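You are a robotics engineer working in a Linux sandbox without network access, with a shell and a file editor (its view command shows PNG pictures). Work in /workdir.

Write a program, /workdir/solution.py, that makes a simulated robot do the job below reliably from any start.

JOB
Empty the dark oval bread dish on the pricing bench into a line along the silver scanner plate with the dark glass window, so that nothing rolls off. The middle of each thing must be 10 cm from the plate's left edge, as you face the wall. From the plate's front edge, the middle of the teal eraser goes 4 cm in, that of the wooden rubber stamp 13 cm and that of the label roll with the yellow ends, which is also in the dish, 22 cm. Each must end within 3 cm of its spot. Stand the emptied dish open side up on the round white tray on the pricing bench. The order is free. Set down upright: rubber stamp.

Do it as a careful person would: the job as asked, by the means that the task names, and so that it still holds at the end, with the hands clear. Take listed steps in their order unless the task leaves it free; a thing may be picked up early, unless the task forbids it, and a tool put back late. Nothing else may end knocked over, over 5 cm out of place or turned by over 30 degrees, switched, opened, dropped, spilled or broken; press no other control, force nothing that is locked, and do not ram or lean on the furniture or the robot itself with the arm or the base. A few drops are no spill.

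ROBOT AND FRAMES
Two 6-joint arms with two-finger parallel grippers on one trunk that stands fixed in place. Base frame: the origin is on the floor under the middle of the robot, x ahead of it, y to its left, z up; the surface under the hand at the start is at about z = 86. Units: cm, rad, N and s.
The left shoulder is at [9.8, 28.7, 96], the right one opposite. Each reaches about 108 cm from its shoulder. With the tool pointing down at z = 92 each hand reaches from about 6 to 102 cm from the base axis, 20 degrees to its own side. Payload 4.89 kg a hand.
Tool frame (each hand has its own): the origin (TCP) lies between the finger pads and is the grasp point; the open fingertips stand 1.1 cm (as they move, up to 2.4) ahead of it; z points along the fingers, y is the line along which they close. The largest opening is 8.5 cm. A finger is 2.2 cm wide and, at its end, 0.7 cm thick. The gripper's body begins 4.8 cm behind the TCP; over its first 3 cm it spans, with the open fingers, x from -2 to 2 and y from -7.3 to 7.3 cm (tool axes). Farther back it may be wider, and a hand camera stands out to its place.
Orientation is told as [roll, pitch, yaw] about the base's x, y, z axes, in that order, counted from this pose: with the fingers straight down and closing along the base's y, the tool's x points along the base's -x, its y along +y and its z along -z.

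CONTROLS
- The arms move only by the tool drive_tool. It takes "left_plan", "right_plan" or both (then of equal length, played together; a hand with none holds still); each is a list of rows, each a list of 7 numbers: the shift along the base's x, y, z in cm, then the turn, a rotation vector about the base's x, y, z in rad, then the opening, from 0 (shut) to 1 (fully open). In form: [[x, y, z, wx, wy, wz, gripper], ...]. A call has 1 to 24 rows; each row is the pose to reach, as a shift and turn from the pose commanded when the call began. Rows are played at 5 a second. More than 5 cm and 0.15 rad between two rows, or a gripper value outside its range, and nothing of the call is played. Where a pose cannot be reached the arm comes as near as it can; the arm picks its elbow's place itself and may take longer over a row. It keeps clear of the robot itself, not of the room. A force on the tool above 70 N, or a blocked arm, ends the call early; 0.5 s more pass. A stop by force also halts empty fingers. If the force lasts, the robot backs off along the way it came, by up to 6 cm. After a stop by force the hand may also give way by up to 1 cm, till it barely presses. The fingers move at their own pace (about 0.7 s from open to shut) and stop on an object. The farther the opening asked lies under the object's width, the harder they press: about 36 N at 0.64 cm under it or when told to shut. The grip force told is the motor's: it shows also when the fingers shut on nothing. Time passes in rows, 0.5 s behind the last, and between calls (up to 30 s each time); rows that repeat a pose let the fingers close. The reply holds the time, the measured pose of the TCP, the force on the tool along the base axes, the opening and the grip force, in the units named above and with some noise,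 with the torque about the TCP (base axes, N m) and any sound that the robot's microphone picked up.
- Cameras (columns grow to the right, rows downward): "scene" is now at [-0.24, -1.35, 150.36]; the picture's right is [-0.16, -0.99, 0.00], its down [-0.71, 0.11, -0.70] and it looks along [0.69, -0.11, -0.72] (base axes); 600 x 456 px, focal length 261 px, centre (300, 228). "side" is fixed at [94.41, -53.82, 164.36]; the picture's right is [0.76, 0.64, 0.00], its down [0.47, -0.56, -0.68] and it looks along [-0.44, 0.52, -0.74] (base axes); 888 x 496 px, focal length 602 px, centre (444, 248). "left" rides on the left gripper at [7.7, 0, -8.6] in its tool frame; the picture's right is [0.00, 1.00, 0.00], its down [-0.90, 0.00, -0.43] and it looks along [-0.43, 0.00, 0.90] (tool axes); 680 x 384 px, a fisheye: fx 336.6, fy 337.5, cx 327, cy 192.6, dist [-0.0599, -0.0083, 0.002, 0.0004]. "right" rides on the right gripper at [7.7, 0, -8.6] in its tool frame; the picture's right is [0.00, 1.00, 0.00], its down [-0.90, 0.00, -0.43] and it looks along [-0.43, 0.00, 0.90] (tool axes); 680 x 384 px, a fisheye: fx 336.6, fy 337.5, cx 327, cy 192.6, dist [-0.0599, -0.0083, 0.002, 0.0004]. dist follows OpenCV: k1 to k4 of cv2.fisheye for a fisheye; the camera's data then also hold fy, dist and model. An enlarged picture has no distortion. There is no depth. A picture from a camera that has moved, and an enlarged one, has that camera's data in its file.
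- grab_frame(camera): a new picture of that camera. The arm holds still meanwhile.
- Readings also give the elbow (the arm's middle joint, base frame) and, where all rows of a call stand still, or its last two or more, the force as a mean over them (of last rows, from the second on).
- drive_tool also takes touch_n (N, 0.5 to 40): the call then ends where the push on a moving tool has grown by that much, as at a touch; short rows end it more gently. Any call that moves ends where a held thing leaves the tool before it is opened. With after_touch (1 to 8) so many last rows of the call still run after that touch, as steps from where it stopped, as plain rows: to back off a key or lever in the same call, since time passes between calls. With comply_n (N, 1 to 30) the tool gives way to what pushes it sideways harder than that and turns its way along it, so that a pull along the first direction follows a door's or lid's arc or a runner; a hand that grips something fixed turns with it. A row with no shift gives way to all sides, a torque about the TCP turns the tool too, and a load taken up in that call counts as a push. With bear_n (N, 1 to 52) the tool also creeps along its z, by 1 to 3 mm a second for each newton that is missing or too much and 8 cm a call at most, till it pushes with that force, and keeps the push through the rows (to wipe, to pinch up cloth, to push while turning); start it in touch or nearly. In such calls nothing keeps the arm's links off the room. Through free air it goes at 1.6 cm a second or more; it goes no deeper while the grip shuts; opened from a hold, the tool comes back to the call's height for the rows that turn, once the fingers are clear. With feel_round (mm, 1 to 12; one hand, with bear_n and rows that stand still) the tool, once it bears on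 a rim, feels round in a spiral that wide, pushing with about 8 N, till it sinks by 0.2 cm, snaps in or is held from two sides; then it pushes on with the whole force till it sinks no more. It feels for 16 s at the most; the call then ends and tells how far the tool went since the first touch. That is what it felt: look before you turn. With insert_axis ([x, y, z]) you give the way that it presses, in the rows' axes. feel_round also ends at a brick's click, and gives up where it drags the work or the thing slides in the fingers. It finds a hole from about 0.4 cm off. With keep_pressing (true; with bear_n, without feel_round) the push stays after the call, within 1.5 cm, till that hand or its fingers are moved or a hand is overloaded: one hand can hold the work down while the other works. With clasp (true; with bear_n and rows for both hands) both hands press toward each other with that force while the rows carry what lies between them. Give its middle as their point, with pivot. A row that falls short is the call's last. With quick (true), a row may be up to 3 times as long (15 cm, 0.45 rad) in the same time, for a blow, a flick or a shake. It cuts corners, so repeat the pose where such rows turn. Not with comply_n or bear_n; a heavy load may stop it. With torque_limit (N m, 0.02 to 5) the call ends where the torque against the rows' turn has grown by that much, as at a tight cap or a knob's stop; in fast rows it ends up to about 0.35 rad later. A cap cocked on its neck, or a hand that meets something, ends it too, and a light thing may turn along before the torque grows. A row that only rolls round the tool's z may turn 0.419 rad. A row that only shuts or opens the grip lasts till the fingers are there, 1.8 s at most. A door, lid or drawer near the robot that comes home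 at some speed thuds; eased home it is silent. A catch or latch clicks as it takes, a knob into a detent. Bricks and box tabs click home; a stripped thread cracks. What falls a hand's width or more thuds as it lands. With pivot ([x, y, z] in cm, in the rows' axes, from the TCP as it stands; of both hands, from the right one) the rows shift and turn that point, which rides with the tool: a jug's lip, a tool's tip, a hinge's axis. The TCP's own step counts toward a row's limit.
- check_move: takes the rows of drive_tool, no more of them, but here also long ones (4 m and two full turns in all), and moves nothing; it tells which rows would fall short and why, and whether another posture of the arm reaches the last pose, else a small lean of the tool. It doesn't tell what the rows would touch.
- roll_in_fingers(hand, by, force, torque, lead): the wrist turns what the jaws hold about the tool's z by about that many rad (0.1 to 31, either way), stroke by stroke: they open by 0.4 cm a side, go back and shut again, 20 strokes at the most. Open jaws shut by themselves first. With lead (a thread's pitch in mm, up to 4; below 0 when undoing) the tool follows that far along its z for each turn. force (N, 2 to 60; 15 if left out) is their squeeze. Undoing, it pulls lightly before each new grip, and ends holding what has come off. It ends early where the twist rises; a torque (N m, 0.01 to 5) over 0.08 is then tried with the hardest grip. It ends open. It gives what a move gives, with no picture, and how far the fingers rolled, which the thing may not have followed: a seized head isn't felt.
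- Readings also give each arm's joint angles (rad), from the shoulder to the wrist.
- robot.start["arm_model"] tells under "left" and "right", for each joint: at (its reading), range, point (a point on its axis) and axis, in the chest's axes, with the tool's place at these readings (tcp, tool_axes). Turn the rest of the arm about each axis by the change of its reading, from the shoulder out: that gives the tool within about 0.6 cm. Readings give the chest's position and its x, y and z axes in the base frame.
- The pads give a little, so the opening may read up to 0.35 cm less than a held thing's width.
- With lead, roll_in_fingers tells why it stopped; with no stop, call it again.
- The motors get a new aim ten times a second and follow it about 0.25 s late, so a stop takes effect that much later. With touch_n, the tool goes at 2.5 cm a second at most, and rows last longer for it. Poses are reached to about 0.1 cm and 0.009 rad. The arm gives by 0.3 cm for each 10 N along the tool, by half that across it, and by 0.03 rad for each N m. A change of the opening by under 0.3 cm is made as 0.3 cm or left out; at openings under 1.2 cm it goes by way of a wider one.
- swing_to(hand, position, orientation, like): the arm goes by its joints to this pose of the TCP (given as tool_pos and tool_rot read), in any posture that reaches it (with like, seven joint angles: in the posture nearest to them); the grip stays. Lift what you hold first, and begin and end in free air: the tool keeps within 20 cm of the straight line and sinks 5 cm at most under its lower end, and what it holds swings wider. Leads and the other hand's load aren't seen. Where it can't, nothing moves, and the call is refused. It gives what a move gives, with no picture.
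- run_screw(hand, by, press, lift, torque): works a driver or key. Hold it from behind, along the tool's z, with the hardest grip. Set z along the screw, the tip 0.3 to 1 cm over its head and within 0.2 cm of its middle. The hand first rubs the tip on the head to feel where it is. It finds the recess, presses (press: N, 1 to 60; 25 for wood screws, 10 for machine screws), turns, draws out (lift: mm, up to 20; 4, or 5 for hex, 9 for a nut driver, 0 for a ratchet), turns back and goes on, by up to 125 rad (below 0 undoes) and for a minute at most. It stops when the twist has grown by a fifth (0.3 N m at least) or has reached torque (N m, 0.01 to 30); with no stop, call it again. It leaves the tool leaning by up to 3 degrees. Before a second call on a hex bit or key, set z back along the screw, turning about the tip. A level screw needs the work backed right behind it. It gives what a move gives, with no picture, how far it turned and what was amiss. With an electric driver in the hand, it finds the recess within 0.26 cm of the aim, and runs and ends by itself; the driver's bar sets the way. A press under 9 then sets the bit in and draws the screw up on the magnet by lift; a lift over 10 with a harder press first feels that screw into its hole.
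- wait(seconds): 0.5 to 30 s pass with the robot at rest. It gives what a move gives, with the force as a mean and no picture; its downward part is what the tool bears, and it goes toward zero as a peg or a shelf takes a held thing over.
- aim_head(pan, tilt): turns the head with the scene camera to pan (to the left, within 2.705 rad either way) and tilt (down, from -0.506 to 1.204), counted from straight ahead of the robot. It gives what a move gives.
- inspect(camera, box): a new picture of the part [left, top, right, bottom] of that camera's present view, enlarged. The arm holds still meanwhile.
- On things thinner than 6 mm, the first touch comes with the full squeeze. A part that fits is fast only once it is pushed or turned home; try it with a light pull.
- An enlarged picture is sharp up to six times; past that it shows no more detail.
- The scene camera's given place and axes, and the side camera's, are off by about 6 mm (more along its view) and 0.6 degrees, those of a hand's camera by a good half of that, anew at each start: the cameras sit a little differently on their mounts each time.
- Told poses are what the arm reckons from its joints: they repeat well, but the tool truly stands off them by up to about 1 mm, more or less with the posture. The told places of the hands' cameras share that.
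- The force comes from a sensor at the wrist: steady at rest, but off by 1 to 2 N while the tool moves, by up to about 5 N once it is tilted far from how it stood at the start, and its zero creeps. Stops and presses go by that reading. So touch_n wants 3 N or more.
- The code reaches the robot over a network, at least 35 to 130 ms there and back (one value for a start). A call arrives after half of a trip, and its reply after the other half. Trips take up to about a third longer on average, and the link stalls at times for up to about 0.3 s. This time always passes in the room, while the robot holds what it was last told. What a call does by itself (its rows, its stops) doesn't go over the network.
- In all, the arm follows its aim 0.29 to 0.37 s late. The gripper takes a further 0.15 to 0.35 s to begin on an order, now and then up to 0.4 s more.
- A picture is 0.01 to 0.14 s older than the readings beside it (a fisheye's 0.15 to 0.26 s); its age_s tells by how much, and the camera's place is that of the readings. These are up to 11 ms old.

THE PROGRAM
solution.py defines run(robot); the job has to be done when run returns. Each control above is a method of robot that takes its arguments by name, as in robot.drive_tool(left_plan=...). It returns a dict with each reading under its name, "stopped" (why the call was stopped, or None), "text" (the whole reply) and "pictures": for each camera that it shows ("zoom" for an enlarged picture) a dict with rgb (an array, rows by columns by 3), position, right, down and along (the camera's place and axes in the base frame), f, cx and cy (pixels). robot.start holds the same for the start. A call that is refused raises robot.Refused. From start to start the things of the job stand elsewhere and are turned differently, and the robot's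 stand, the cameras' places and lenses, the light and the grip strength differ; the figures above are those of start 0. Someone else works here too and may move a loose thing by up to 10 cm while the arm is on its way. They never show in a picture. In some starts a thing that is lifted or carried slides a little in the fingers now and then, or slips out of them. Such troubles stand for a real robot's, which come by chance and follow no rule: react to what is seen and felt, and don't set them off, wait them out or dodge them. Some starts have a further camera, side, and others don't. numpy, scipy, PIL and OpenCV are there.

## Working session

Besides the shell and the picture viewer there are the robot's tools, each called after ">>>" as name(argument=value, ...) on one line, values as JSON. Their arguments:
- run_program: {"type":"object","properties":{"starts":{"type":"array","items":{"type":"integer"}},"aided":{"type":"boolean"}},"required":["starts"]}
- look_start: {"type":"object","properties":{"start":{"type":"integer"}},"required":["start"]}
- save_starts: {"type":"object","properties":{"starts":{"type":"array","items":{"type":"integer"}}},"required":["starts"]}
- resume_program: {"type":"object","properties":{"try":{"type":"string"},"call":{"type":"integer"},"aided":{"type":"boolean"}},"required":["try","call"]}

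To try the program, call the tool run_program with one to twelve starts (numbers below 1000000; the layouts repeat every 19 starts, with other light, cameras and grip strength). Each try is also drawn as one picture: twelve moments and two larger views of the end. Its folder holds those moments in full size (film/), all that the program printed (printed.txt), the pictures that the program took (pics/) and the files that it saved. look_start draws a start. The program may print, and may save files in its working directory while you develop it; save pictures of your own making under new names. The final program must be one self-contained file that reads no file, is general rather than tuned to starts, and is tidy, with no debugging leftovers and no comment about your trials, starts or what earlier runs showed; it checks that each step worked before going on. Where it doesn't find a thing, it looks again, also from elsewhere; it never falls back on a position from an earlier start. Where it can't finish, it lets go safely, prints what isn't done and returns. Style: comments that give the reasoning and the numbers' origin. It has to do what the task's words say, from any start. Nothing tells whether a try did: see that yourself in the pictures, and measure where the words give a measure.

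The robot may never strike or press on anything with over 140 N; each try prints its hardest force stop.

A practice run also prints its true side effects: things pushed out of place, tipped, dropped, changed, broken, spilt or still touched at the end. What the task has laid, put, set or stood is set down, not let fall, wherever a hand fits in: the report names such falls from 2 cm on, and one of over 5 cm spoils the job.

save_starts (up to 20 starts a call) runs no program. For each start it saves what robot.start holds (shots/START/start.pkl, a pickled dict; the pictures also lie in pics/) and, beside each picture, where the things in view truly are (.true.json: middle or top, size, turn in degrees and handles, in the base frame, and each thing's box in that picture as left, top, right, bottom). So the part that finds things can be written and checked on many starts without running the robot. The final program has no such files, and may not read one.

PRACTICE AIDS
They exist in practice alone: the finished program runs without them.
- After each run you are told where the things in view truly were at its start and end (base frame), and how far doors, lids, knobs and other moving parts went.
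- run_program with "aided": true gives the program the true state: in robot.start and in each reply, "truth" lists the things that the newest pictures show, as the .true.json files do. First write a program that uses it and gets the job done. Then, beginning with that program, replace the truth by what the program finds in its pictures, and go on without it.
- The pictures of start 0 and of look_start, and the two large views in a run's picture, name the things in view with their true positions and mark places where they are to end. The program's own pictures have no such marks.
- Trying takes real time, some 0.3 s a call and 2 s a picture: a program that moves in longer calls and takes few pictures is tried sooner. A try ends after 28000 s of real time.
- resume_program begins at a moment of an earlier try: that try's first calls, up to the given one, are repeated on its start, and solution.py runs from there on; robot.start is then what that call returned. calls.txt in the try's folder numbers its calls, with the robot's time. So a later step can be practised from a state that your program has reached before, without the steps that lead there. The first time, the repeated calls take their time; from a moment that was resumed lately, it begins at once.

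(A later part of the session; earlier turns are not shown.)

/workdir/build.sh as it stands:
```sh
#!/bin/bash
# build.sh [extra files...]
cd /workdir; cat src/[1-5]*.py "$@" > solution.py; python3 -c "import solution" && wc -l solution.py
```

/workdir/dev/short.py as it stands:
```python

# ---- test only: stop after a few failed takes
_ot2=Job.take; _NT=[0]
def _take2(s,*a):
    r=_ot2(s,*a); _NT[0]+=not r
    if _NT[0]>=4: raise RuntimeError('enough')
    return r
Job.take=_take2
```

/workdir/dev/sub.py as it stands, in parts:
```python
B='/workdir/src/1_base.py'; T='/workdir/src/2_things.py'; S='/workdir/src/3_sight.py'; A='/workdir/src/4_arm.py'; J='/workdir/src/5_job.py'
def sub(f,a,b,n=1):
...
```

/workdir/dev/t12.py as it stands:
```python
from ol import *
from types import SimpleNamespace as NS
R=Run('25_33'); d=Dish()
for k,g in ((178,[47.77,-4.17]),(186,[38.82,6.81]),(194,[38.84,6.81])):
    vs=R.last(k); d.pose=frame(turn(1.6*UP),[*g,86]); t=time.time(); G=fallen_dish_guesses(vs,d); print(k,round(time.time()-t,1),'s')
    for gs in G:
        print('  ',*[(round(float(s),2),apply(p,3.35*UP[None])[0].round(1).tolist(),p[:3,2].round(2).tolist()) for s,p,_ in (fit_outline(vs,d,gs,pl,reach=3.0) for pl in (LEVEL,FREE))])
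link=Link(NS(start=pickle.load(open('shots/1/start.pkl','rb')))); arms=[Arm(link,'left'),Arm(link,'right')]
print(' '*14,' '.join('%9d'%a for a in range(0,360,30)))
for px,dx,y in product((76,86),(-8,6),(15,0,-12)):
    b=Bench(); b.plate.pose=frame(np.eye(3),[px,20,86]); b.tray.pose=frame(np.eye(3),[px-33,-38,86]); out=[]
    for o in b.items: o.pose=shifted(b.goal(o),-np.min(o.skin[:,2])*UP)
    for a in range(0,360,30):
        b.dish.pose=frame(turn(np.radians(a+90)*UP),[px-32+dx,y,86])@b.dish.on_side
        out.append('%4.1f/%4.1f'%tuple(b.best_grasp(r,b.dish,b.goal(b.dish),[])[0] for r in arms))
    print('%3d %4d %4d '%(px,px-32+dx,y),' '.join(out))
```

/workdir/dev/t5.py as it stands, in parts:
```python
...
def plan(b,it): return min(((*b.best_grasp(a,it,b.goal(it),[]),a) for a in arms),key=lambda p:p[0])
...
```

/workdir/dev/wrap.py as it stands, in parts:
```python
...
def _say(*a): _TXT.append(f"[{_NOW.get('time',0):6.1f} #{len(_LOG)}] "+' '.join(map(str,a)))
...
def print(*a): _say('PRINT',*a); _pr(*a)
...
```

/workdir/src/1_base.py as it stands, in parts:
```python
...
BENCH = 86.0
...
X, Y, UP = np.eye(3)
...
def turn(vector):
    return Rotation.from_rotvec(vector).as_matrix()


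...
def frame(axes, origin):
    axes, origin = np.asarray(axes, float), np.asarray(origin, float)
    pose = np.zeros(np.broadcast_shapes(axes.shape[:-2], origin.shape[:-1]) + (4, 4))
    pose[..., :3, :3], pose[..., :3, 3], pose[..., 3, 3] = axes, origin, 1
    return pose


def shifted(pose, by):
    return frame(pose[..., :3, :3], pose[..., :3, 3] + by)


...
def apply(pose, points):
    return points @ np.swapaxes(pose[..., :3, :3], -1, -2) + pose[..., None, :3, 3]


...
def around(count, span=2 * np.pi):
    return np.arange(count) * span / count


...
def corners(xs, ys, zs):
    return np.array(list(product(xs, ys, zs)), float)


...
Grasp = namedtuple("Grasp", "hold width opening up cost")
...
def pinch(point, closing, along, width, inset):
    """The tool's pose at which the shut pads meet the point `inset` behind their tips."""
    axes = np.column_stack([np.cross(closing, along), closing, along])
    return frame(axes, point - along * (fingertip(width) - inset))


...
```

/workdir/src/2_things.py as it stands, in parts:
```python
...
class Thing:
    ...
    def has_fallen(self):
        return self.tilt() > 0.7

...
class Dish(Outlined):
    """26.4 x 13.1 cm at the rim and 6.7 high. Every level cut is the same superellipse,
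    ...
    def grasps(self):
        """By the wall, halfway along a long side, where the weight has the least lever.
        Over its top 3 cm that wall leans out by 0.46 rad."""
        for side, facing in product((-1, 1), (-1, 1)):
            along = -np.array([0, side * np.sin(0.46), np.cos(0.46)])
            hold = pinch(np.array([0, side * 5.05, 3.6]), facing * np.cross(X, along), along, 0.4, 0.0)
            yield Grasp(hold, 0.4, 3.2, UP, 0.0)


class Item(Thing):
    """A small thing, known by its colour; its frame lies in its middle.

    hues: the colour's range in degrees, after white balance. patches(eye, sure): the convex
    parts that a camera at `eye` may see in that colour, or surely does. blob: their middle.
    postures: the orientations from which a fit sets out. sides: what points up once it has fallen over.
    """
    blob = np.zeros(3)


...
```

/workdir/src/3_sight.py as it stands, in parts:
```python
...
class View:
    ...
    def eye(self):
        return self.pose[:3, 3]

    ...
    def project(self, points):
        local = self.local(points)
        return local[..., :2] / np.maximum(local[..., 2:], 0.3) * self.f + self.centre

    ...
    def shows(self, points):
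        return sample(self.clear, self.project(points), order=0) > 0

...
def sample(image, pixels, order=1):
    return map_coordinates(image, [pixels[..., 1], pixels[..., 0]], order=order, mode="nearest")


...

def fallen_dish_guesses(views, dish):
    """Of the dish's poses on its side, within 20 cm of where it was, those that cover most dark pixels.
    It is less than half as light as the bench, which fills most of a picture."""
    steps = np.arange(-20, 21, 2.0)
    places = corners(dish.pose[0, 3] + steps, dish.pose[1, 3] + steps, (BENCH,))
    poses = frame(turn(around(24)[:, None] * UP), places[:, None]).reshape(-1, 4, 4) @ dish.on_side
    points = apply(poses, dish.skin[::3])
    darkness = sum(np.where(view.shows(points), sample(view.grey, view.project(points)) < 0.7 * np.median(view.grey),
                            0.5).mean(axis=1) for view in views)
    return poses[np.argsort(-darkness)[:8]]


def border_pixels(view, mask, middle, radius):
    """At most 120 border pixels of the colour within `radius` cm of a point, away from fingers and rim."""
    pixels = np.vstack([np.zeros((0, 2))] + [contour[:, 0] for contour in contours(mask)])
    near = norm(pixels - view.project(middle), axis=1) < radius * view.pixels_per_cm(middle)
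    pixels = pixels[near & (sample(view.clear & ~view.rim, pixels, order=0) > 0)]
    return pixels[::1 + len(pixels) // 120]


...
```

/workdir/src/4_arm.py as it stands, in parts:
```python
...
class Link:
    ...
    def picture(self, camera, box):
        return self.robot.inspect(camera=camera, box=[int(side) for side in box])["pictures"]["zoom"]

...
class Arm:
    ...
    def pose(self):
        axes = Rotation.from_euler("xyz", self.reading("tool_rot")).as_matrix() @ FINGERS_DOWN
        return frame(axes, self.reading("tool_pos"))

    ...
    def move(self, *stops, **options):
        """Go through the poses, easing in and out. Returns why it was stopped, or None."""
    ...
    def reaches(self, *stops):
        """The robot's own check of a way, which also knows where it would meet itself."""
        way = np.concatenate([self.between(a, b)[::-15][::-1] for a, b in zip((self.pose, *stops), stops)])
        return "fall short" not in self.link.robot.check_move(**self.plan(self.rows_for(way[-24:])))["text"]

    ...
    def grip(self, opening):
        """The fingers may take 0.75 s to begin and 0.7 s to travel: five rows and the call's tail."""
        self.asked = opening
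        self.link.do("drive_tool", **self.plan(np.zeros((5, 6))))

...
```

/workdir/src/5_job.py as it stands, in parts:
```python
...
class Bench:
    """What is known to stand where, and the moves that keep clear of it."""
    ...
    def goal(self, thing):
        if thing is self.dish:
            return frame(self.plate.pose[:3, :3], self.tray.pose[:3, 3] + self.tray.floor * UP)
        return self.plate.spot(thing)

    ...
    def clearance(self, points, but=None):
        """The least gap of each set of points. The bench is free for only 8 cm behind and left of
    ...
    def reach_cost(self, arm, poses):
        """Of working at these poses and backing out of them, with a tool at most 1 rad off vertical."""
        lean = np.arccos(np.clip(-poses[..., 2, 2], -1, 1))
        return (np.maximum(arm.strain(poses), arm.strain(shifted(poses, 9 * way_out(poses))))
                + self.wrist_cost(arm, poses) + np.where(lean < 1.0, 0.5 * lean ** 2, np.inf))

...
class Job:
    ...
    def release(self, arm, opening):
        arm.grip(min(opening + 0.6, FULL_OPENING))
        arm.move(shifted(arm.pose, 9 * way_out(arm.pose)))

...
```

```bash
cd /workdir && export OMP_NUM_THREADS=1 OPENBLAS_NUM_THREADS=1 && python3 - <<'E'
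p='/workdir/src/3_sight.py'; s=open(p).read()
old=s[s.index("def fallen_dish_guesses"):s.index("def border_pixels")]
new='''def fallen_dish_guesses(views, dish):
    """Of the dish's poses on its side, within 20 cm of where it was, those that cover the darkest pixels."""
    steps = np.arange(-20, 21, 2.0)
    places = corners(dish.pose[0, 3] + steps, dish.pose[1, 3] + steps, (BENCH,))
    poses = frame(turn(around(24)[:, None] * UP), places[:, None]).reshape(-1, 4, 4) @ dish.on_side
    points = apply(poses, dish.skin[::3])
    lightness = 0
    for view in views:
        # The bench fills most of a picture. Even lit, the dish has under 0.8 of its lightness.
        relative = np.clip(sample(view.grey, view.project(points)) / np.median(view.grey), 0.7, 1.0)
        lightness += np.where(view.shows(points), relative, 0.85).mean(axis=1)
    return poses[np.argsort(lightness)[:12]]


'''
open(p,'w').write(s.replace(old,new))
E
python3 dev/t12.py | head -39 | cut -c1-32 | paste - - - - - - - - - - - - - | tr -d ' ' | tr '\t' ' ' | cut -c1-330; ./build.sh dev/wrap.py dev/res.py dev/short.py
```

```text
1780.4s (0.8,[41.2,7.0,91.1],[-0. (0.83,[41.2,7.0,91.1],[-0 (0.1,[36.0,0.8,91.1],[-0. (0.1,[35.6,-1.7,91.1],[-0 (0.2,[40.1,2.9,91.1],[-0. (0.52,[41.4,5.2,91.1],[-0 (0.09,[33.1,-3.8,91.1],[- (0.07,[35.6,-1.0,91.1],[- (0.04,[38.6,-1.4,91.1],[- (0.08,[35.6,-0.1,91.1],[- (0.11,[35.9,-2.9,91.1],[- (0.09,[32.8,-2.6,91.1],[-
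1860.4s (0.9,[41.3,7.0,91.1],[-0. (0.9,[41.3,7.0,91.1],[-0. (0.89,[41.3,7.0,91.1],[-0 (0.89,[41.3,7.0,91.1],[-0 (0.1,[40.4,1.2,91.1],[0.9 (0.07,[40.1,6.5,91.1],[0. (0.36,[40.2,6.6,91.1],[-0 (0.03,[40.7,4.3,91.1],[0. (0.1,[41.8,12.0,91.1],[0. (0.89,[41.3,7.0,91.1],[-0 (0.35,[39.0,6.4,91.1],[-0 (0.05,[38.5,12.1,91.1],[0
1940.3s (0.87,[41.3,6.9,91.1],[-0 (0.06,[40.1,1.5,91.1],[0. (0.87,[41.3,6.9,91.1],[-0 (0.37,[40.3,6.7,91.1],[-0 (0.85,[41.3,6.9,91.1],[-0 (0.03,[40.8,7.1,91.1],[0. (0.1,[41.8,3.0,91.1],[0.9 (0.34,[41.4,6.1,91.1],[-0 (0.06,[32.6,5.5,91.1],[0. (0.86,[41.3,6.9,91.1],[-0 (0.87,[41.3,6.9,91.1],[-0 (0.36,[40.2,6.6,91.1],[-0
1640 solution.py
```

>>> resume_program(try="025_start33", call=171, aided=true)

```text
start 33: the program ran to its end; ended at 505 s after 93 calls; force stops 0; side effects: none; picture: runs/026_start33/film.png
truly, at the start (base frame, cm): label roll middle [49.0, 12.1, 90.1], turned -88.0 degrees; scanner plate top [81.0, 20.0, 86.2], turned -90.0 degrees; rubber stamp middle [46.9, 19.7, 90.3], turned -99.0 degrees; eraser middle [49.4, 17.7, 87.0], turned -97.0 degrees; bread dish middle [49.0, 17.0, 89.4], turned -90.0 degrees; round tray middle [46.6, -24.9, 87.6], turned 101.0 degrees; woven tray middle [83.0, 52.5, 89.1], turned -88.0 degrees
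truly, at the end (base frame, cm): label roll middle [89.1, 20.0, 89.2], turned -102.0 degrees; scanner plate top [81.0, 20.0, 86.2], turned -90.0 degrees; rubber stamp middle [80.0, 20.0, 90.1], turned -90.0 degrees; eraser middle [71.0, 19.9, 86.8], turned -90.0 degrees; bread dish middle [46.6, -24.9, 89.7], turned -89.0 degrees; round tray middle [46.6, -24.9, 87.6], turned 101.0 degrees; promotion sticker middle [68.7, -36.5, 86.1], turned -94.0 degrees; backing card middle [69.0, -33.0, 86.0], turned -94.0 degrees
truly, parts that move: barcode scanner trigger turns from 0 (shut) to 12 (open) degrees: -0 at the start, -0 to -0 on the way, -0 at the end; price checker switch turns from -12 (shut) to 12 (open) degrees: 12 at the start, 12 to 12 on the way, 12 at the end; clear key slides from 0 (shut) to 3 (open) mm: -0 at the start, -0 to -0 on the way, -0 at the end; print key slides from 0 (shut) to 3 (open) mm: -0 at the start, -0 to -0 on the way, -0 at the end; printer lid turns from 0 (shut) to 95 (open) degrees: -0 at the start, -0 to -0 on the way, -0 at the end; left stock cupboard door turns from 0 (shut) to 108 (open) degrees: 0 at the start, 0 to 0 on the way, 0 at the end
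Done: all four things were seen in their places.
```

```bash
cd /workdir && cat > dev/tipdish.py <<'E'

# ---- test only: lay the dish on its side several times, then go on as after a slip
_rng=np.random.default_rng(int(_tm.time()*1000)%100000)
_LEFT=[0.0,0.5,-0.5,3.0]
_oc=Job.carry
def _carry(s,arm,thing,grasp):
    b=s.bench
    if thing is not b.dish or not _LEFT: return _oc(s,arm,thing,grasp)
    h=_LEFT.pop(0); a0=b.plate.pose[:3,3]+(-32,-3,0)
    for k in range(600):
        f=_rng.uniform(0,.35); xy=a0+f*(b.tray.pose[:3,3]-a0)+(_rng.uniform(-3,7),0,0)
        q=frame(turn((h+np.pi/2+_rng.normal(0,.1+k/400))*UP),xy)@thing.on_side
        if grasp.hold[1,3]<0: q=q@frame(turn(np.pi*UP),0*X)
        u=shifted(q@grasp.hold,.4*UP)
        if b.clearance(apply(q,thing.skin),but=thing)>1 and np.isfinite(b.reach_cost(arm,u)) and arm.reaches(shifted(u,9*UP),u): break
    else: _say('PRINT no tip'); return _oc(s,arm,thing,grasp)
    arm.move(shifted(arm.pose,5*UP),shifted(u,9*UP)); arm.move(u); s.release(arm,grasp.opening); arm.grip(0.0)
    arm.move(shifted(arm.pose,(0,-9,2)))
    _say('PRINT injected topple',thing.name,q[:3,2].round(2)); return False
Job.carry=_carry
E
./build.sh dev/wrap.py dev/res.py dev/tipdish.py dev/short.py; grep -n "best_grasp left bread" runs/025_start{5,26}/log.txt | cut -c1-80
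```

```text
1660 solution.py
runs/025_start5/log.txt:122:[ 354.4 #184] best_grasp left bread dish cost 0.42 o
runs/025_start26/log.txt:136:[ 347.1 #183] best_grasp left bread dish cost 0.39 
```

>>> resume_program(try="025_start33", call=155, aided=true)

```text
start 33: the program ran to its end; ended at 738 s after 229 calls; force stops 0; side effects: bread dish tipped; picture: runs/027_start33/film.png
truly, at the start (base frame, cm): label roll middle [49.0, 12.1, 90.1], turned -88.0 degrees; scanner plate top [81.0, 20.0, 86.2], turned -90.0 degrees; rubber stamp middle [46.9, 19.7, 90.3], turned -99.0 degrees; eraser middle [49.4, 17.7, 87.0], turned -97.0 degrees; bread dish middle [49.0, 17.0, 89.4], turned -90.0 degrees; round tray middle [46.6, -24.9, 87.6], turned 101.0 degrees; woven tray middle [83.0, 52.5, 89.1], turned -88.0 degrees
truly, at the end (base frame, cm): label roll middle [89.1, 20.0, 89.2], turned -102.0 degrees; scanner plate top [81.0, 20.0, 86.2], turned -90.0 degrees; rubber stamp middle [80.0, 20.0, 90.1], turned -90.0 degrees; eraser middle [71.0, 19.9, 86.8], turned -90.0 degrees; bread dish middle [67.9, 6.0, 91.1], turned 84.0 degrees; round tray middle [46.6, -24.9, 87.6], turned 101.0 degrees; promotion sticker middle [68.7, -36.5, 86.1], turned -94.0 degrees; backing card middle [69.0, -33.0, 86.0], turned -94.0 degrees
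truly, parts that move: barcode scanner trigger turns from 0 (shut) to 12 (open) degrees: -0 at the start, -0 to -0 on the way, -0 at the end; price checker switch turns from -12 (shut) to 12 (open) degrees: 12 at the start, 12 to 12 on the way, 12 at the end; clear key slides from 0 (shut) to 3 (open) mm: -0 at the start, -0 to -0 on the way, -0 at the end; print key slides from 0 (shut) to 3 (open) mm: -0 at the start, -0 to -0 on the way, -0 at the end; printer lid turns from 0 (shut) to 95 (open) degrees: -0 at the start, -0 to -0 on the way, -0 at the end; left stock cupboard door turns from 0 (shut) to 108 (open) degrees: 0 at the start, 0 to 0 on the way, 0 at the end
The bread dish slipped; looking for it.
The bread dish slipped; looking for it.
The bread dish slipped; looking for it.
The bread dish slipped; looking for it.
Left for now: no way to grasp the bread dish and stand it on its place.
Left for now: no way to grasp the bread dish and stand it on its place.
Left for now: no way to grasp the bread dish and stand it on its place.
Not done: bread dish.
```

```bash
cd /workdir && sed -n '/best_grasp left bread/,$p' runs/027_start33/log.txt | grep -v "round tray\|best_grasp right" | cut -c1-200 | head -90
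```

```text
[ 412.0 #64] best_grasp left bread dish cost 0.39 own 0.00 open 3.2 rpy [ 0.46  0.   -1.56] at [0.   6.13 5.79] (0.0s)
[ 419.8 #68]   outline bread dish 0.94 [49.08 17.05 86.  ] yaw 91 tilt 0 ERR [ 0.08  0.05 -0.  ] (true yaw -90.0 tilt 0)
[ 419.8 #68] still_there bread dish True (0.1s)
[ 424.7 #69]     drive left 5.0  [42.87, 16.86, 91.84] F [0.1, 1.0, 1.9] w 3.23 
[ 427.0 #70] take left bread dish True w 0.38 gf 29.5 F [0.3, 0.6, 5.0] rot [0.461, -0.003, -1.555] (0.1s)
[ 428.9 #71]       TRUE bread dish [48.8, 17.0, 89.4] -> [48.8, 17.0, 98.0] -89.0 0
[ 428.9 #72] grasp_as_seen bread dish same 1 [48.97 16.94 94.67] yaw 91 tilt 0 ERR [ 0.18 -0.04  0.07] (true yaw -89.0 tilt 0) w 0.38 rot [0.457, -0.004, -1.555] (0.1s)
[ 431.0 #74]       TRUE bread dish [48.8, 17.0, 98.0] -> [44.9, 14.7, 90.3] -80.0 18
[ 431.0 #74]     drive left None stopped in row 7 (left hand): the held thing left the tool; the commanded pose is now the measured one [44.95, 11.27, 106.17] F [0.1, -0.4, 0.2] w 0.0 ['heard: thud']
[ 433.7 #75]       TRUE bread dish [44.9, 14.7, 90.3] -> [45.7, 14.3, 89.4] -68.0 0
[ 442.3 #79] PRINT injected topple bread dish [0.94 0.09 0.34]
[ 442.3 #79] PRINT The bread dish slipped; looking for it.
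[ 456.7 #86] measure_outline True right 3 bread dish [45.54 14.2  86.06] yaw 111 tilt 3 ERR [-0.18  0.06  0.06] (true yaw -68.0 tilt 0) mount [-0.37 -0.29  0.06] share 0.77/20 (1.6s)
[ 468.1 #93] best_grasp left bread dish cost 0.44 own 0.00 open 3.2 rpy [ 0.45 -0.04 -1.2 ] at [0.   6.13 5.79] (0.0s)
[ 475.6 #97]   outline bread dish 0.94 [45.77 14.39 86.06] yaw 110 tilt 3 ERR [0.05 0.24 0.06] (true yaw -68.0 tilt 0)
[ 475.6 #97] still_there bread dish True (0.1s)
[ 480.3 #98]     drive left 5.0  [39.8, 12.25, 91.96] F [0.4, 0.5, 1.9] w 3.2 
[ 482.6 #99] take left bread dish True w 0.38 gf 29.6 F [1.9, 1.1, 4.1] rot [0.457, -0.04, -1.199] (0.1s)
[ 484.5 #100]       TRUE bread dish [45.5, 14.3, 89.4] -> [45.4, 14.3, 98.1] -68.0 1
[ 484.5 #101] grasp_as_seen bread dish same 1 [45.55 14.25 94.96] yaw 111 tilt 2 ERR [0.13 0.09 0.25] (true yaw -68.0 tilt 1) w 0.38 rot [0.45, -0.04, -1.199] (0.1s)
[ 488.5 #103]       TRUE bread dish [45.4, 14.3, 98.1] -> [49.9, 4.0, 100.5] -57.0 70
[ 490.6 #104]       TRUE bread dish [49.9, 4.0, 100.5] -> [49.8, 3.9, 91.4] -57.0 71
[ 492.9 #105]       TRUE bread dish [49.8, 3.9, 91.4] -> [49.8, 4.1, 91.1] -57.0 70
[ 499.2 #108] PRINT injected topple bread dish [0.77 0.54 0.34]
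[ 499.2 #108] PRINT The bread dish slipped; looking for it.
[ 513.4 #115] measure_outline True right 3 bread dish [47.08  2.42 89.92] yaw 123 tilt 70 ERR [-0.04  0.07 -0.03] (true yaw -57.0 tilt 70) mount [-0.37 -0.29  0.06] share 1.00/44 (2.3s)
[ 525.5 #122] best_grasp left bread dish cost 0.95 own 0.00 open 3.2 rpy [-0.76  0.   -0.99] at [0.   6.13 5.79] (0.0s)
[ 532.9 #126]   outline bread dish 0.94 [47.2   2.46 89.92] yaw 124 tilt 70 ERR [ 0.06  0.13 -0.03] (true yaw -57.0 tilt 70)
[ 532.9 #126] still_there bread dish True (0.1s)
[ 536.4 #127]     drive left 5.0  [49.96, 4.27, 97.72] F [0.4, -1.3, -0.3] w 3.2 
[ 538.7 #128]       TRUE bread dish [49.8, 4.1, 91.1] -> [49.5, 3.9, 91.1] -57.0 70
[ 538.7 #128] take left bread dish True w 0.38 gf 29.1 F [0.5, -1.2, -0.2] rot [-0.763, -0.002, -0.993] (0.2s)
[ 540.6 #129]       TRUE bread dish [49.5, 3.9, 91.1] -> [49.5, 3.9, 99.6] -57.0 71
[ 540.6 #130] grasp_as_seen bread dish same 1 [47.13  2.44 98.53] yaw 123 tilt 70 ERR [0.3  0.29 0.09] (true yaw -57.0 tilt 71) w 0.38 rot [-0.764, -0.002, -0.993] (0.1s)
[ 544.4 #132]       TRUE bread dish [49.5, 3.9, 99.6] -> [45.8, 10.5, 100.4] -119.0 71
[ 546.3 #133]       TRUE bread dish [45.8, 10.5, 100.4] -> [45.8, 10.4, 91.5] -118.0 70
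[ 548.4 #134]       TRUE bread dish [45.8, 10.4, 91.5] -> [45.9, 10.4, 91.1] -119.0 70
[ 554.5 #137] PRINT injected topple bread dish [ 0.83 -0.45  0.34]
[ 554.5 #137] PRINT The bread dish slipped; looking for it.
[ 569.9 #144] measure_outline True right 3 bread dish [42.96 11.78 89.92] yaw 62 tilt 70 ERR [-0.13 -0.14 -0.03] (true yaw -119.0 tilt 70) mount [-0.37 -0.29  0.06] share 0.86/44 (2.5s)
[ 582.4 #151] best_grasp left bread dish cost 1.01 own 0.00 open 3.2 rpy [-0.76  0.   -2.07] at [0.   6.13 5.79] (0.0s)
[ 586.2 #154]   outline bread dish 0.78 [43.12 12.01 89.92] yaw 62 tilt 70 ERR [ 0.04  0.1  -0.03] (true yaw -119.0 tilt 70)
[ 586.2 #154] still_there bread dish True (0.1s)
[ 589.8 #155]     drive right 5.0  [45.91, 10.19, 97.64] F [1.6, -0.3, -0.9] w 3.2 
[ 592.1 #156]       TRUE bread dish [45.9, 10.4, 91.1] -> [45.7, 10.6, 91.1] -118.0 70
[ 592.1 #156] take right bread dish True w 0.38 gf 29.8 F [1.6, -0.4, -1.1] rot [0.763, 0.0, 1.08] (0.1s)
[ 594.0 #157]       TRUE bread dish [45.7, 10.6, 91.1] -> [45.7, 10.5, 99.8] -119.0 70
[ 594.0 #158] grasp_as_seen bread dish same 1 [42.95 11.75 98.66] yaw 62 tilt 70 ERR [ 0.07 -0.27  0.01] (true yaw -119.0 tilt 70) w 0.38 rot [0.766, 0.002, 1.077] (0.1s)
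[ 599.8 #160]       TRUE bread dish [45.7, 10.5, 99.8] -> [51.4, 6.2, 101.8] 111.0 51
[ 602.3 #161]       TRUE bread dish [51.4, 6.2, 101.8] -> [54.8, 7.5, 100.5] 80.0 70
[ 603.8 #162]       TRUE bread dish [54.8, 7.5, 100.5] -> [67.7, 6.0, 91.1] 83.0 70
[ 603.8 #162]     drive right None stopped in row 6 (right hand): the held thing left the tool; the commanded pose is now the measured one [54.35, 7.83, 98.1] F [-0.7, 0.4, 1.6] w 0.0 
[ 612.4 #166] PRINT injected topple bread dish [-0.93  0.16  0.34]
[ 612.4 #166] PRINT The bread dish slipped; looking for it.
[ 622.7 #172] measure_outline True right 3 bread dish [64.75  6.41 89.92] yaw 84 tilt 70 ERR [ 0.03  0.05 -0.03] (true yaw 84.0 tilt 70) mount [-0.37 -0.29  0.06] share 0.79/44 (2.1s)
[ 634.8 #179] best_grasp left bread dish cost inf  (0.0s)
[ 634.8 #179] PRINT Left for now: no way to grasp the bread dish and stand it on its place.
[ 649.1 #186] look_for_items 
         label roll [89.15 20.1  89.2 ] yaw 78 tilt 0 ERR [0.05 0.1  0.  ] (true yaw -102.0 tilt 0)
         rubber stamp [80.05 19.94 90.1 ] yaw 91 tilt 0 ERR [ 0.05 -0.06  0.  ] (true yaw -90.0 tilt 0)
         eraser [70.97 19.73 86.8 ] yaw 91 tilt 0 ERR [-0.03 -0.17  0.  ] (true yaw -90.0 tilt 0) (2.1s)
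[ 660.7 #192] measure_outline True left 3 bread dish [64.97  6.39 89.71] yaw 84 tilt 70 ERR [ 0.25  0.06 -0.23] (true yaw 84.0 tilt 70) mount [ 0.11 -0.25  0.31] share 0.78/20 (1.7s)
[ 676.4 #200] best_grasp left bread dish cost inf  (0.0s)
[ 676.4 #200] PRINT Left for now: no way to grasp the bread dish and stand it on its place.
[ 690.7 #207] look_for_items 
         label roll [89.17 20.11 89.2 ] yaw 4 tilt 0 ERR [0.07 0.11 0.  ] (true yaw -102.0 tilt 0)
         rubber stamp [80.07 19.96 90.1 ] yaw -89 tilt 0 ERR [ 0.07 -0.04  0.  ] (true yaw -90.0 tilt 0)
         eraser [70.99 19.73 86.8 ] yaw 91 tilt 0 ERR [-0.01 -0.17  0.  ] (true yaw -90.0 tilt 0) (2.0s)
[ 702.0 #213] measure_outline True left 3 bread dish [64.99  6.32 89.66] yaw 84 tilt 70 ERR [ 0.28 -0.01 -0.3 ] (true yaw 84.0 tilt 70) mount [ 0.11 -0.25  0.31] share 0.75/20 (1.8s)
[ 717.8 #221] best_grasp left bread dish cost inf  (0.0s)
[ 717.8 #221] PRINT Left for now: no way to grasp the bread dish and stand it on its place.
[ 732.2 #228] look_for_items 
         label roll [89.15 20.09 89.2 ] yaw 122 tilt 0 ERR [0.05 0.09 0.  ] (true yaw -102.0 tilt 0)
         rubber stamp [80.05 19.97 90.1 ] yaw 91 tilt 0 ERR [ 0.05 -0.03  0.  ] (true yaw -90.0 tilt 0)
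         eraser [70.97 19.75 86.8 ] yaw 90 tilt 0 ERR [-0.03 -0.15  0.  ] (true yaw -90.0 tilt 0) (2.0s)
[ 737.8 #229] PRINT Not done: bread dish.
```

```bash
cd /workdir && export OMP_NUM_THREADS=1 OPENBLAS_NUM_THREADS=1; grep -c "slipped" runs/01[89]_*/printed.txt | grep -v ":0"; python3 - <<'E'
p='/workdir/src/2_things.py'; s=open(p).read()
old=s[s.index('        Over its top 3 cm that wall leans out'):s.index("class Item(Thing)")]
new='''        Over its top 3 cm that wall leans out by 0.46 rad. Fallen with its opening away from the robot,
        it may be in reach only aslant; then the pads go less deep, so that the rim stays off the links."""
        for side, facing, slant in product((-1, 1), (-1, 1), (0.0, 0.6, -0.6) if self.has_fallen() else (0.0,)):
            along = -np.array([0, side * np.sin(0.46), np.cos(0.46)])
            closing = facing * np.cross(X, along)
            hold = pinch(np.array([0, side * 5.05, 3.6]), closing, turn(slant * closing) @ along, 0.4, -abs(slant))
            yield Grasp(hold, 0.4, 3.2, UP, 2 * abs(slant))


'''
open(p,'w').write(s.replace(old,new))
E
sed -i 's/(-8,6),(15,0,-12)/(8,14),(15,0,-12)/' dev/t12.py; python3 dev/t12.py | tail -7
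cat > dev/t13.py <<'E'
from t5 import *
b=Bench(); b.plate.pose=frame(np.eye(3),[81,20,86]); b.tray.pose=frame(np.eye(3),[46.6,-24.9,86])
for o in b.items: o.pose=shifted(b.goal(o),-np.min(o.skin[:,2])*UP)
for x in (60,62,64,66,67.9):
    b.dish.pose=frame(turn(np.radians(84)*UP),[x,6,86])@b.dish.on_side; print(x,plan(b,b.dish)[0])
E
python3 dev/t13.py
```

```text
runs/019_start118/printed.txt:1
 76   58  -12   2.7/ 1.5  1.4/ 3.0  0.9/ 1.3  1.1/ 0.9  1.2/ 0.9  1.3/ 1.0  1.2/ 1.1  1.0/ 1.0  1.3/ 0.9  2.6/ 0.8  inf/ 0.9  inf/ 1.0
 86   62   15   2.6/ inf  1.1/ inf  1.1/ inf  1.2/ 2.9  1.3/ 2.5  1.4/ 1.0  1.2/ 1.0  1.0/ 1.1  0.9/ 0.9  0.9/ 0.8  1.4/ 0.8  3.1/ 2.5
 86   62    0   2.7/ 2.7  1.4/ inf  1.1/ inf  1.2/ 2.5  1.4/ 0.9  1.3/ 1.0  1.2/ 1.0  1.0/ 1.0  0.9/ 0.9  2.5/ 0.8  inf/ 0.9  inf/ 1.3
 86   62  -12   inf/ 2.6  2.5/ inf  1.1/ 2.5  1.2/ 0.9  1.4/ 0.9  1.3/ 1.0  1.2/ 1.1  1.0/ 1.0  2.5/ 0.9  2.7/ 0.8  inf/ 0.9  inf/ 1.0
 86   68   15   inf/ inf  2.6/ inf  1.1/ inf  1.2/ inf  1.3/ 2.5  1.4/ 1.0  1.2/ 1.0  1.0/ 1.1  0.9/ 0.9  0.9/ 0.8  2.6/ 0.9  inf/ 2.5
 86   68    0   inf/ inf  2.5/ inf  1.1/ inf  1.2/ 2.5  1.4/ 0.9  1.3/ 1.0  1.2/ 1.1  1.0/ 1.0  0.9/ 0.9  2.5/ 0.8  inf/ 0.9  inf/ 2.5
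 86   68  -12   inf/ inf  2.5/ inf  1.1/ 2.5  1.2/ 1.1  1.4/ 0.9  1.3/ 1.0  1.2/ 1.1  1.0/ 1.0  2.5/ 0.9  2.9/ 0.8  inf/ 0.9  inf/ 2.6
60 2.653748584386281
62 2.717787690119194
64 2.897401688097278
66 3.077852875869737
67.9 inf
```

```bash
cd /workdir && sed -e 's/^_LEFT=.*/_LEFT=[0.0,0.1]/' dev/tipdish.py > dev/tipdish2.py && cat >> dev/tipdish2.py <<'E'
_og=Dish.grasps
Dish.grasps=lambda s:[g for g in _og(s) if g.cost>0 or not s.has_fallen()]
E
./build.sh dev/wrap.py dev/res.py dev/tipdish2.py dev/short.py
```

```text
1664 solution.py
```

>>> resume_program(try="025_start26", call=176, aided=true)

```text
start 26: the program ran to its end; ended at 677 s after 172 calls; force stops 0; side effects: none; picture: runs/028_start26/film.png
truly, at the start (base frame, cm): label roll middle [54.0, 7.1, 90.1], turned -88.0 degrees; scanner plate top [86.0, 15.0, 86.2], turned -90.0 degrees; rubber stamp middle [51.9, 14.7, 90.3], turned -99.0 degrees; eraser middle [54.4, 12.7, 87.0], turned -97.0 degrees; bread dish middle [54.0, 12.0, 89.4], turned -90.0 degrees; round tray middle [53.1, -34.9, 87.6], turned -153.0 degrees; promotion sticker middle [74.2, -34.5, 86.1], turned -94.0 degrees; backing card middle [74.0, -38.0, 86.0], turned -94.0 degrees; woven tray middle [88.0, 47.5, 89.1], turned -88.0 degrees; promotion sticker middle [73.7, -41.5, 86.1], turned -94.0 degrees
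truly, at the end (base frame, cm): label roll middle [94.0, 14.9, 89.2], turned 71.0 degrees; scanner plate top [86.0, 15.0, 86.2], turned -90.0 degrees; rubber stamp middle [85.0, 15.0, 90.1], turned 180.0 degrees; eraser middle [75.8, 15.0, 86.8], turned -90.0 degrees; bread dish middle [53.0, -34.8, 89.7], turned -91.0 degrees; round tray middle [53.1, -34.9, 87.6], turned -153.0 degrees
truly, parts that move: barcode scanner trigger turns from 0 (shut) to 12 (open) degrees: -0 at the start, -0 to -0 on the way, -0 at the end; clear key slides from 0 (shut) to 3 (open) mm: -0 at the start, -0 to -0 on the way, -0 at the end; print key slides from 0 (shut) to 3 (open) mm: -0 at the start, -0 to -0 on the way, -0 at the end; printer lid turns from 0 (shut) to 95 (open) degrees: -0 at the start, -0 to -0 on the way, -0 at the end; left stock cupboard door turns from 0 (shut) to 108 (open) degrees: 0 at the start, 0 to 0 on the way, 0 at the end; price checker switch turns from -12 (shut) to 12 (open) degrees: 12 at the start, 12 to 12 on the way, 12 at the end; right stock cupboard door turns from 0 (shut) to 108 (open) degrees: 0 at the start, 0 to 0 on the way, 0 at the end
The bread dish slipped; looking for it.
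The bread dish slipped; looking for it.
The bread dish slipped; looking for it.
Done: all four things were seen in their places.
```

```bash
cd /workdir && sed -n '/best_grasp left bread/,$p' runs/028_start26/log.txt | grep -v "round tray\|best_grasp\|label roll\|rubber stamp\|eraser" | cut -c1-190 | head -50
```

```text
[ 463.7 #68]   outline bread dish 0.96 [54.09 12.   86.  ] yaw 90 tilt 0 ERR [ 0.09  0.   -0.  ] (true yaw -90.0 tilt 0)
[ 463.7 #68] still_there bread dish True (0.1s)
[ 468.5 #69]     drive left 5.0  [47.86, 11.98, 91.8] F [-1.8, -0.2, 1.4] w 3.15 
[ 471.0 #70] take left bread dish True w 0.4 gf 35.3 F [-0.9, 0.0, 2.8] rot [0.463, 0.003, -1.572] (0.1s)
[ 473.0 #71]       TRUE bread dish [53.8, 12.0, 89.4] -> [53.9, 11.9, 97.5] -90.0 1
[ 473.0 #72] grasp_as_seen bread dish same 1 [53.96 12.03 94.65] yaw 90 tilt 0 ERR [0.06 0.11 0.55] (true yaw -90.0 tilt 1) w 0.36 rot [0.459, 0.005, -1.573] (0.1s)
[ 476.9 #74]       TRUE bread dish [53.9, 11.9, 97.5] -> [50.3, 0.5, 100.2] -85.0 73
[ 478.9 #75]       TRUE bread dish [50.3, 0.5, 100.2] -> [50.2, 0.4, 91.2] -86.0 72
[ 487.5 #79]     drive left None  [57.4, -6.9, 106.32] F [2.3, 0.8, -1.7] w 0.0 ['left hand out of reach, approached as far as the arm can: row 5 (row 5: joint 3 at its end (1 is at the shou
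[ 487.5 #79] PRINT injected topple bread dish [0.94 0.07 0.34]
[ 487.5 #79] PRINT The bread dish slipped; looking for it.
[ 502.0 #86] measure_outline True right 3 bread dish [47.12  0.32 89.92] yaw 94 tilt 70 ERR [ 0.11  0.14 -0.03] (true yaw -86.0 tilt 70) mount [ 0.24 -0.03  0.6 ] share 1.00/44 (2.1s)
[ 522.1 #97]   outline bread dish 1.00 [47.11  0.32 89.92] yaw 94 tilt 70 ERR [ 0.1   0.16 -0.03] (true yaw -86.0 tilt 70)
[ 522.1 #97] still_there bread dish True (0.1s)
[ 525.6 #98]     drive left 5.0  [50.47, 2.26, 97.69] F [3.4, -0.5, -1.4] w 3.19 
[ 528.1 #99] take left bread dish True w 0.44 gf 35.7 F [3.8, -1.0, -1.2] rot [-0.855, -0.419, -1.06] (0.1s)
[ 530.1 #100]       TRUE bread dish [50.2, 0.3, 91.1] -> [50.2, 0.3, 99.8] -87.0 70
[ 530.1 #101] grasp_as_seen bread dish same 1 [47.21  0.31 98.59] yaw 94 tilt 70 ERR [ 0.2   0.23 -0.04] (true yaw -87.0 tilt 70) w 0.44 rot [-0.855, -0.419, -1.06] (0.1s)
[ 532.4 #103]       TRUE bread dish [50.2, 0.3, 99.8] -> [50.4, 2.0, 100.3] -78.0 72
[ 534.6 #104]       TRUE bread dish [50.4, 2.0, 100.3] -> [50.5, 2.0, 91.3] -78.0 72
[ 543.2 #108] PRINT injected topple bread dish [0.92 0.19 0.34]
[ 543.2 #108] PRINT The bread dish slipped; looking for it.
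[ 557.5 #115] measure_outline True right 3 bread dish [47.62  1.41 89.92] yaw 102 tilt 70 ERR [ 0.14  0.09 -0.03] (true yaw -77.0 tilt 70) mount [ 0.24 -0.03  0.6 ] share 1.00/44 (2.1s)
[ 577.6 #126]   outline bread dish 1.00 [47.57  1.47 89.92] yaw 103 tilt 70 ERR [ 0.09  0.17 -0.03] (true yaw -77.0 tilt 70)
[ 577.6 #126] still_there bread dish True (0.1s)
[ 581.1 #127]     drive left 5.0  [50.62, 3.82, 97.7] F [3.3, -1.2, -1.6] w 3.19 
[ 583.5 #128] take left bread dish True w 0.44 gf 35.5 F [3.3, -1.1, -1.7] rot [-0.857, -0.414, -0.915] (0.1s)
[ 584.9 #129]       TRUE bread dish [50.5, 1.9, 91.1] -> [41.7, 2.1, 89.6] -68.0 3
[ 584.9 #129]     drive left None stopped in row 5 (left hand): the held thing left the tool; the commanded pose is now the measured one [50.59, 3.83, 106.41] F [3.3, -0.9, -1.9] w 0.0 
[ 584.9 #129] PRINT The bread dish slipped; looking for it.
[ 588.1 #130]       TRUE bread dish [41.7, 2.1, 89.6] -> [42.3, 2.0, 89.4] -60.0 0
[ 595.0 #135] measure_outline True left 3 bread dish [42.27  1.98 86.  ] yaw 120 tilt 0 ERR [-0.03 -0.02  0.  ] (true yaw -60.0 tilt 0) mount [-0.09  0.09  0.5 ] share 0.93/4 (1.1s)
[ 618.2 #147]   outline bread dish 0.91 [42.54  1.95 86.  ] yaw 120 tilt 0 ERR [ 0.24 -0.05 -0.  ] (true yaw -60.0 tilt 0)
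[ 618.2 #147] still_there bread dish True (0.1s)
[ 623.3 #148]     drive left 5.0  [36.93, -1.09, 91.81] F [-2.0, 0.2, 0.9] w 3.23 
[ 625.6 #149] take left bread dish True w 0.44 gf 35.8 F [-1.3, 0.5, 1.5] rot [0.461, 0.004, -1.04] (0.1s)
[ 627.5 #150]       TRUE bread dish [42.1, 1.9, 89.4] -> [42.0, 1.9, 98.1] -60.0 1
[ 627.5 #151] grasp_as_seen bread dish same 1 [42.17  2.04 94.71] yaw 120 tilt 0 ERR [0.19 0.14 0.01] (true yaw -60.0 tilt 1) w 0.44 rot [0.456, 0.002, -1.04] (0.1s)
[ 630.9 #152]       TRUE bread dish [42.0, 1.9, 98.1] -> [52.9, -34.9, 98.4] -91.0 1
[ 630.9 #153] grasp_as_seen bread dish same 1 [ 53.14 -34.92  95.02] yaw 90 tilt 0 ERR [ 0.22 -0.    0.02] (true yaw -91.0 tilt 1) w 0.44 rot [0.466, -0.004, -1.576] (0.1s)
[ 635.7 #155]       TRUE bread dish [52.9, -34.9, 98.4] -> [53.0, -34.8, 89.8] -91.0 1
[ 635.7 #155]     drive left 3.5 stopped in row 6 (left hand): the force on the tool changed by as much as was asked; the commanded pose now li [47.0, -34.77, 92.21] F [-1.8, -0.4, -0.3] w 0
[ 635.7 #155] set_down None [ 53.16 -34.78  86.45] yaw 90 tilt 0 ERR [0.14 0.01 0.05] (true yaw -91.0 tilt 1) (0.4s)
[ 655.7 #164] measure_outline True right 3 bread dish [ 52.95 -34.71  86.3 ] yaw 89 tilt 0 ERR [-0.05  0.09  0.  ] (true yaw -91.0 tilt 0) mount [ 0.24 -0.03  0.6 ] share 0.85/4 (1.0s)
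[ 671.3 #171] look_for_items 
[ 676.6 #172] PRINT Done: all four things were seen in their places.
```

```bash
cd /workdir && ./build.sh && cp solution.py final_v3.py && awk 'length>120{print FILENAME": "FNR}' solution.py; grep -n -i "debug\|truth\|open(\|pickle\|imwrite\|test only\|start [0-9]\|trial" solution.py; python3 -m pyflakes solution.py 2>&1 | head -5; python3 - <<'E'
import ast,re
s=open('/workdir/solution.py').read(); t=ast.parse(s)
names=[n.name for n in ast.walk(t) if isinstance(n,(ast.FunctionDef,ast.ClassDef))]+[a.asname or a.name for n in ast.walk(t) if isinstance(n,(ast.Import,ast.ImportFrom)) for a in n.names]
print('unused:',[n for n in names if len(re.findall(r'\b'+re.escape(n)+r'\b',s))<2])
E
```

```text
1550 solution.py
python3.13: No module named pyflakes
unused: ['run']
```

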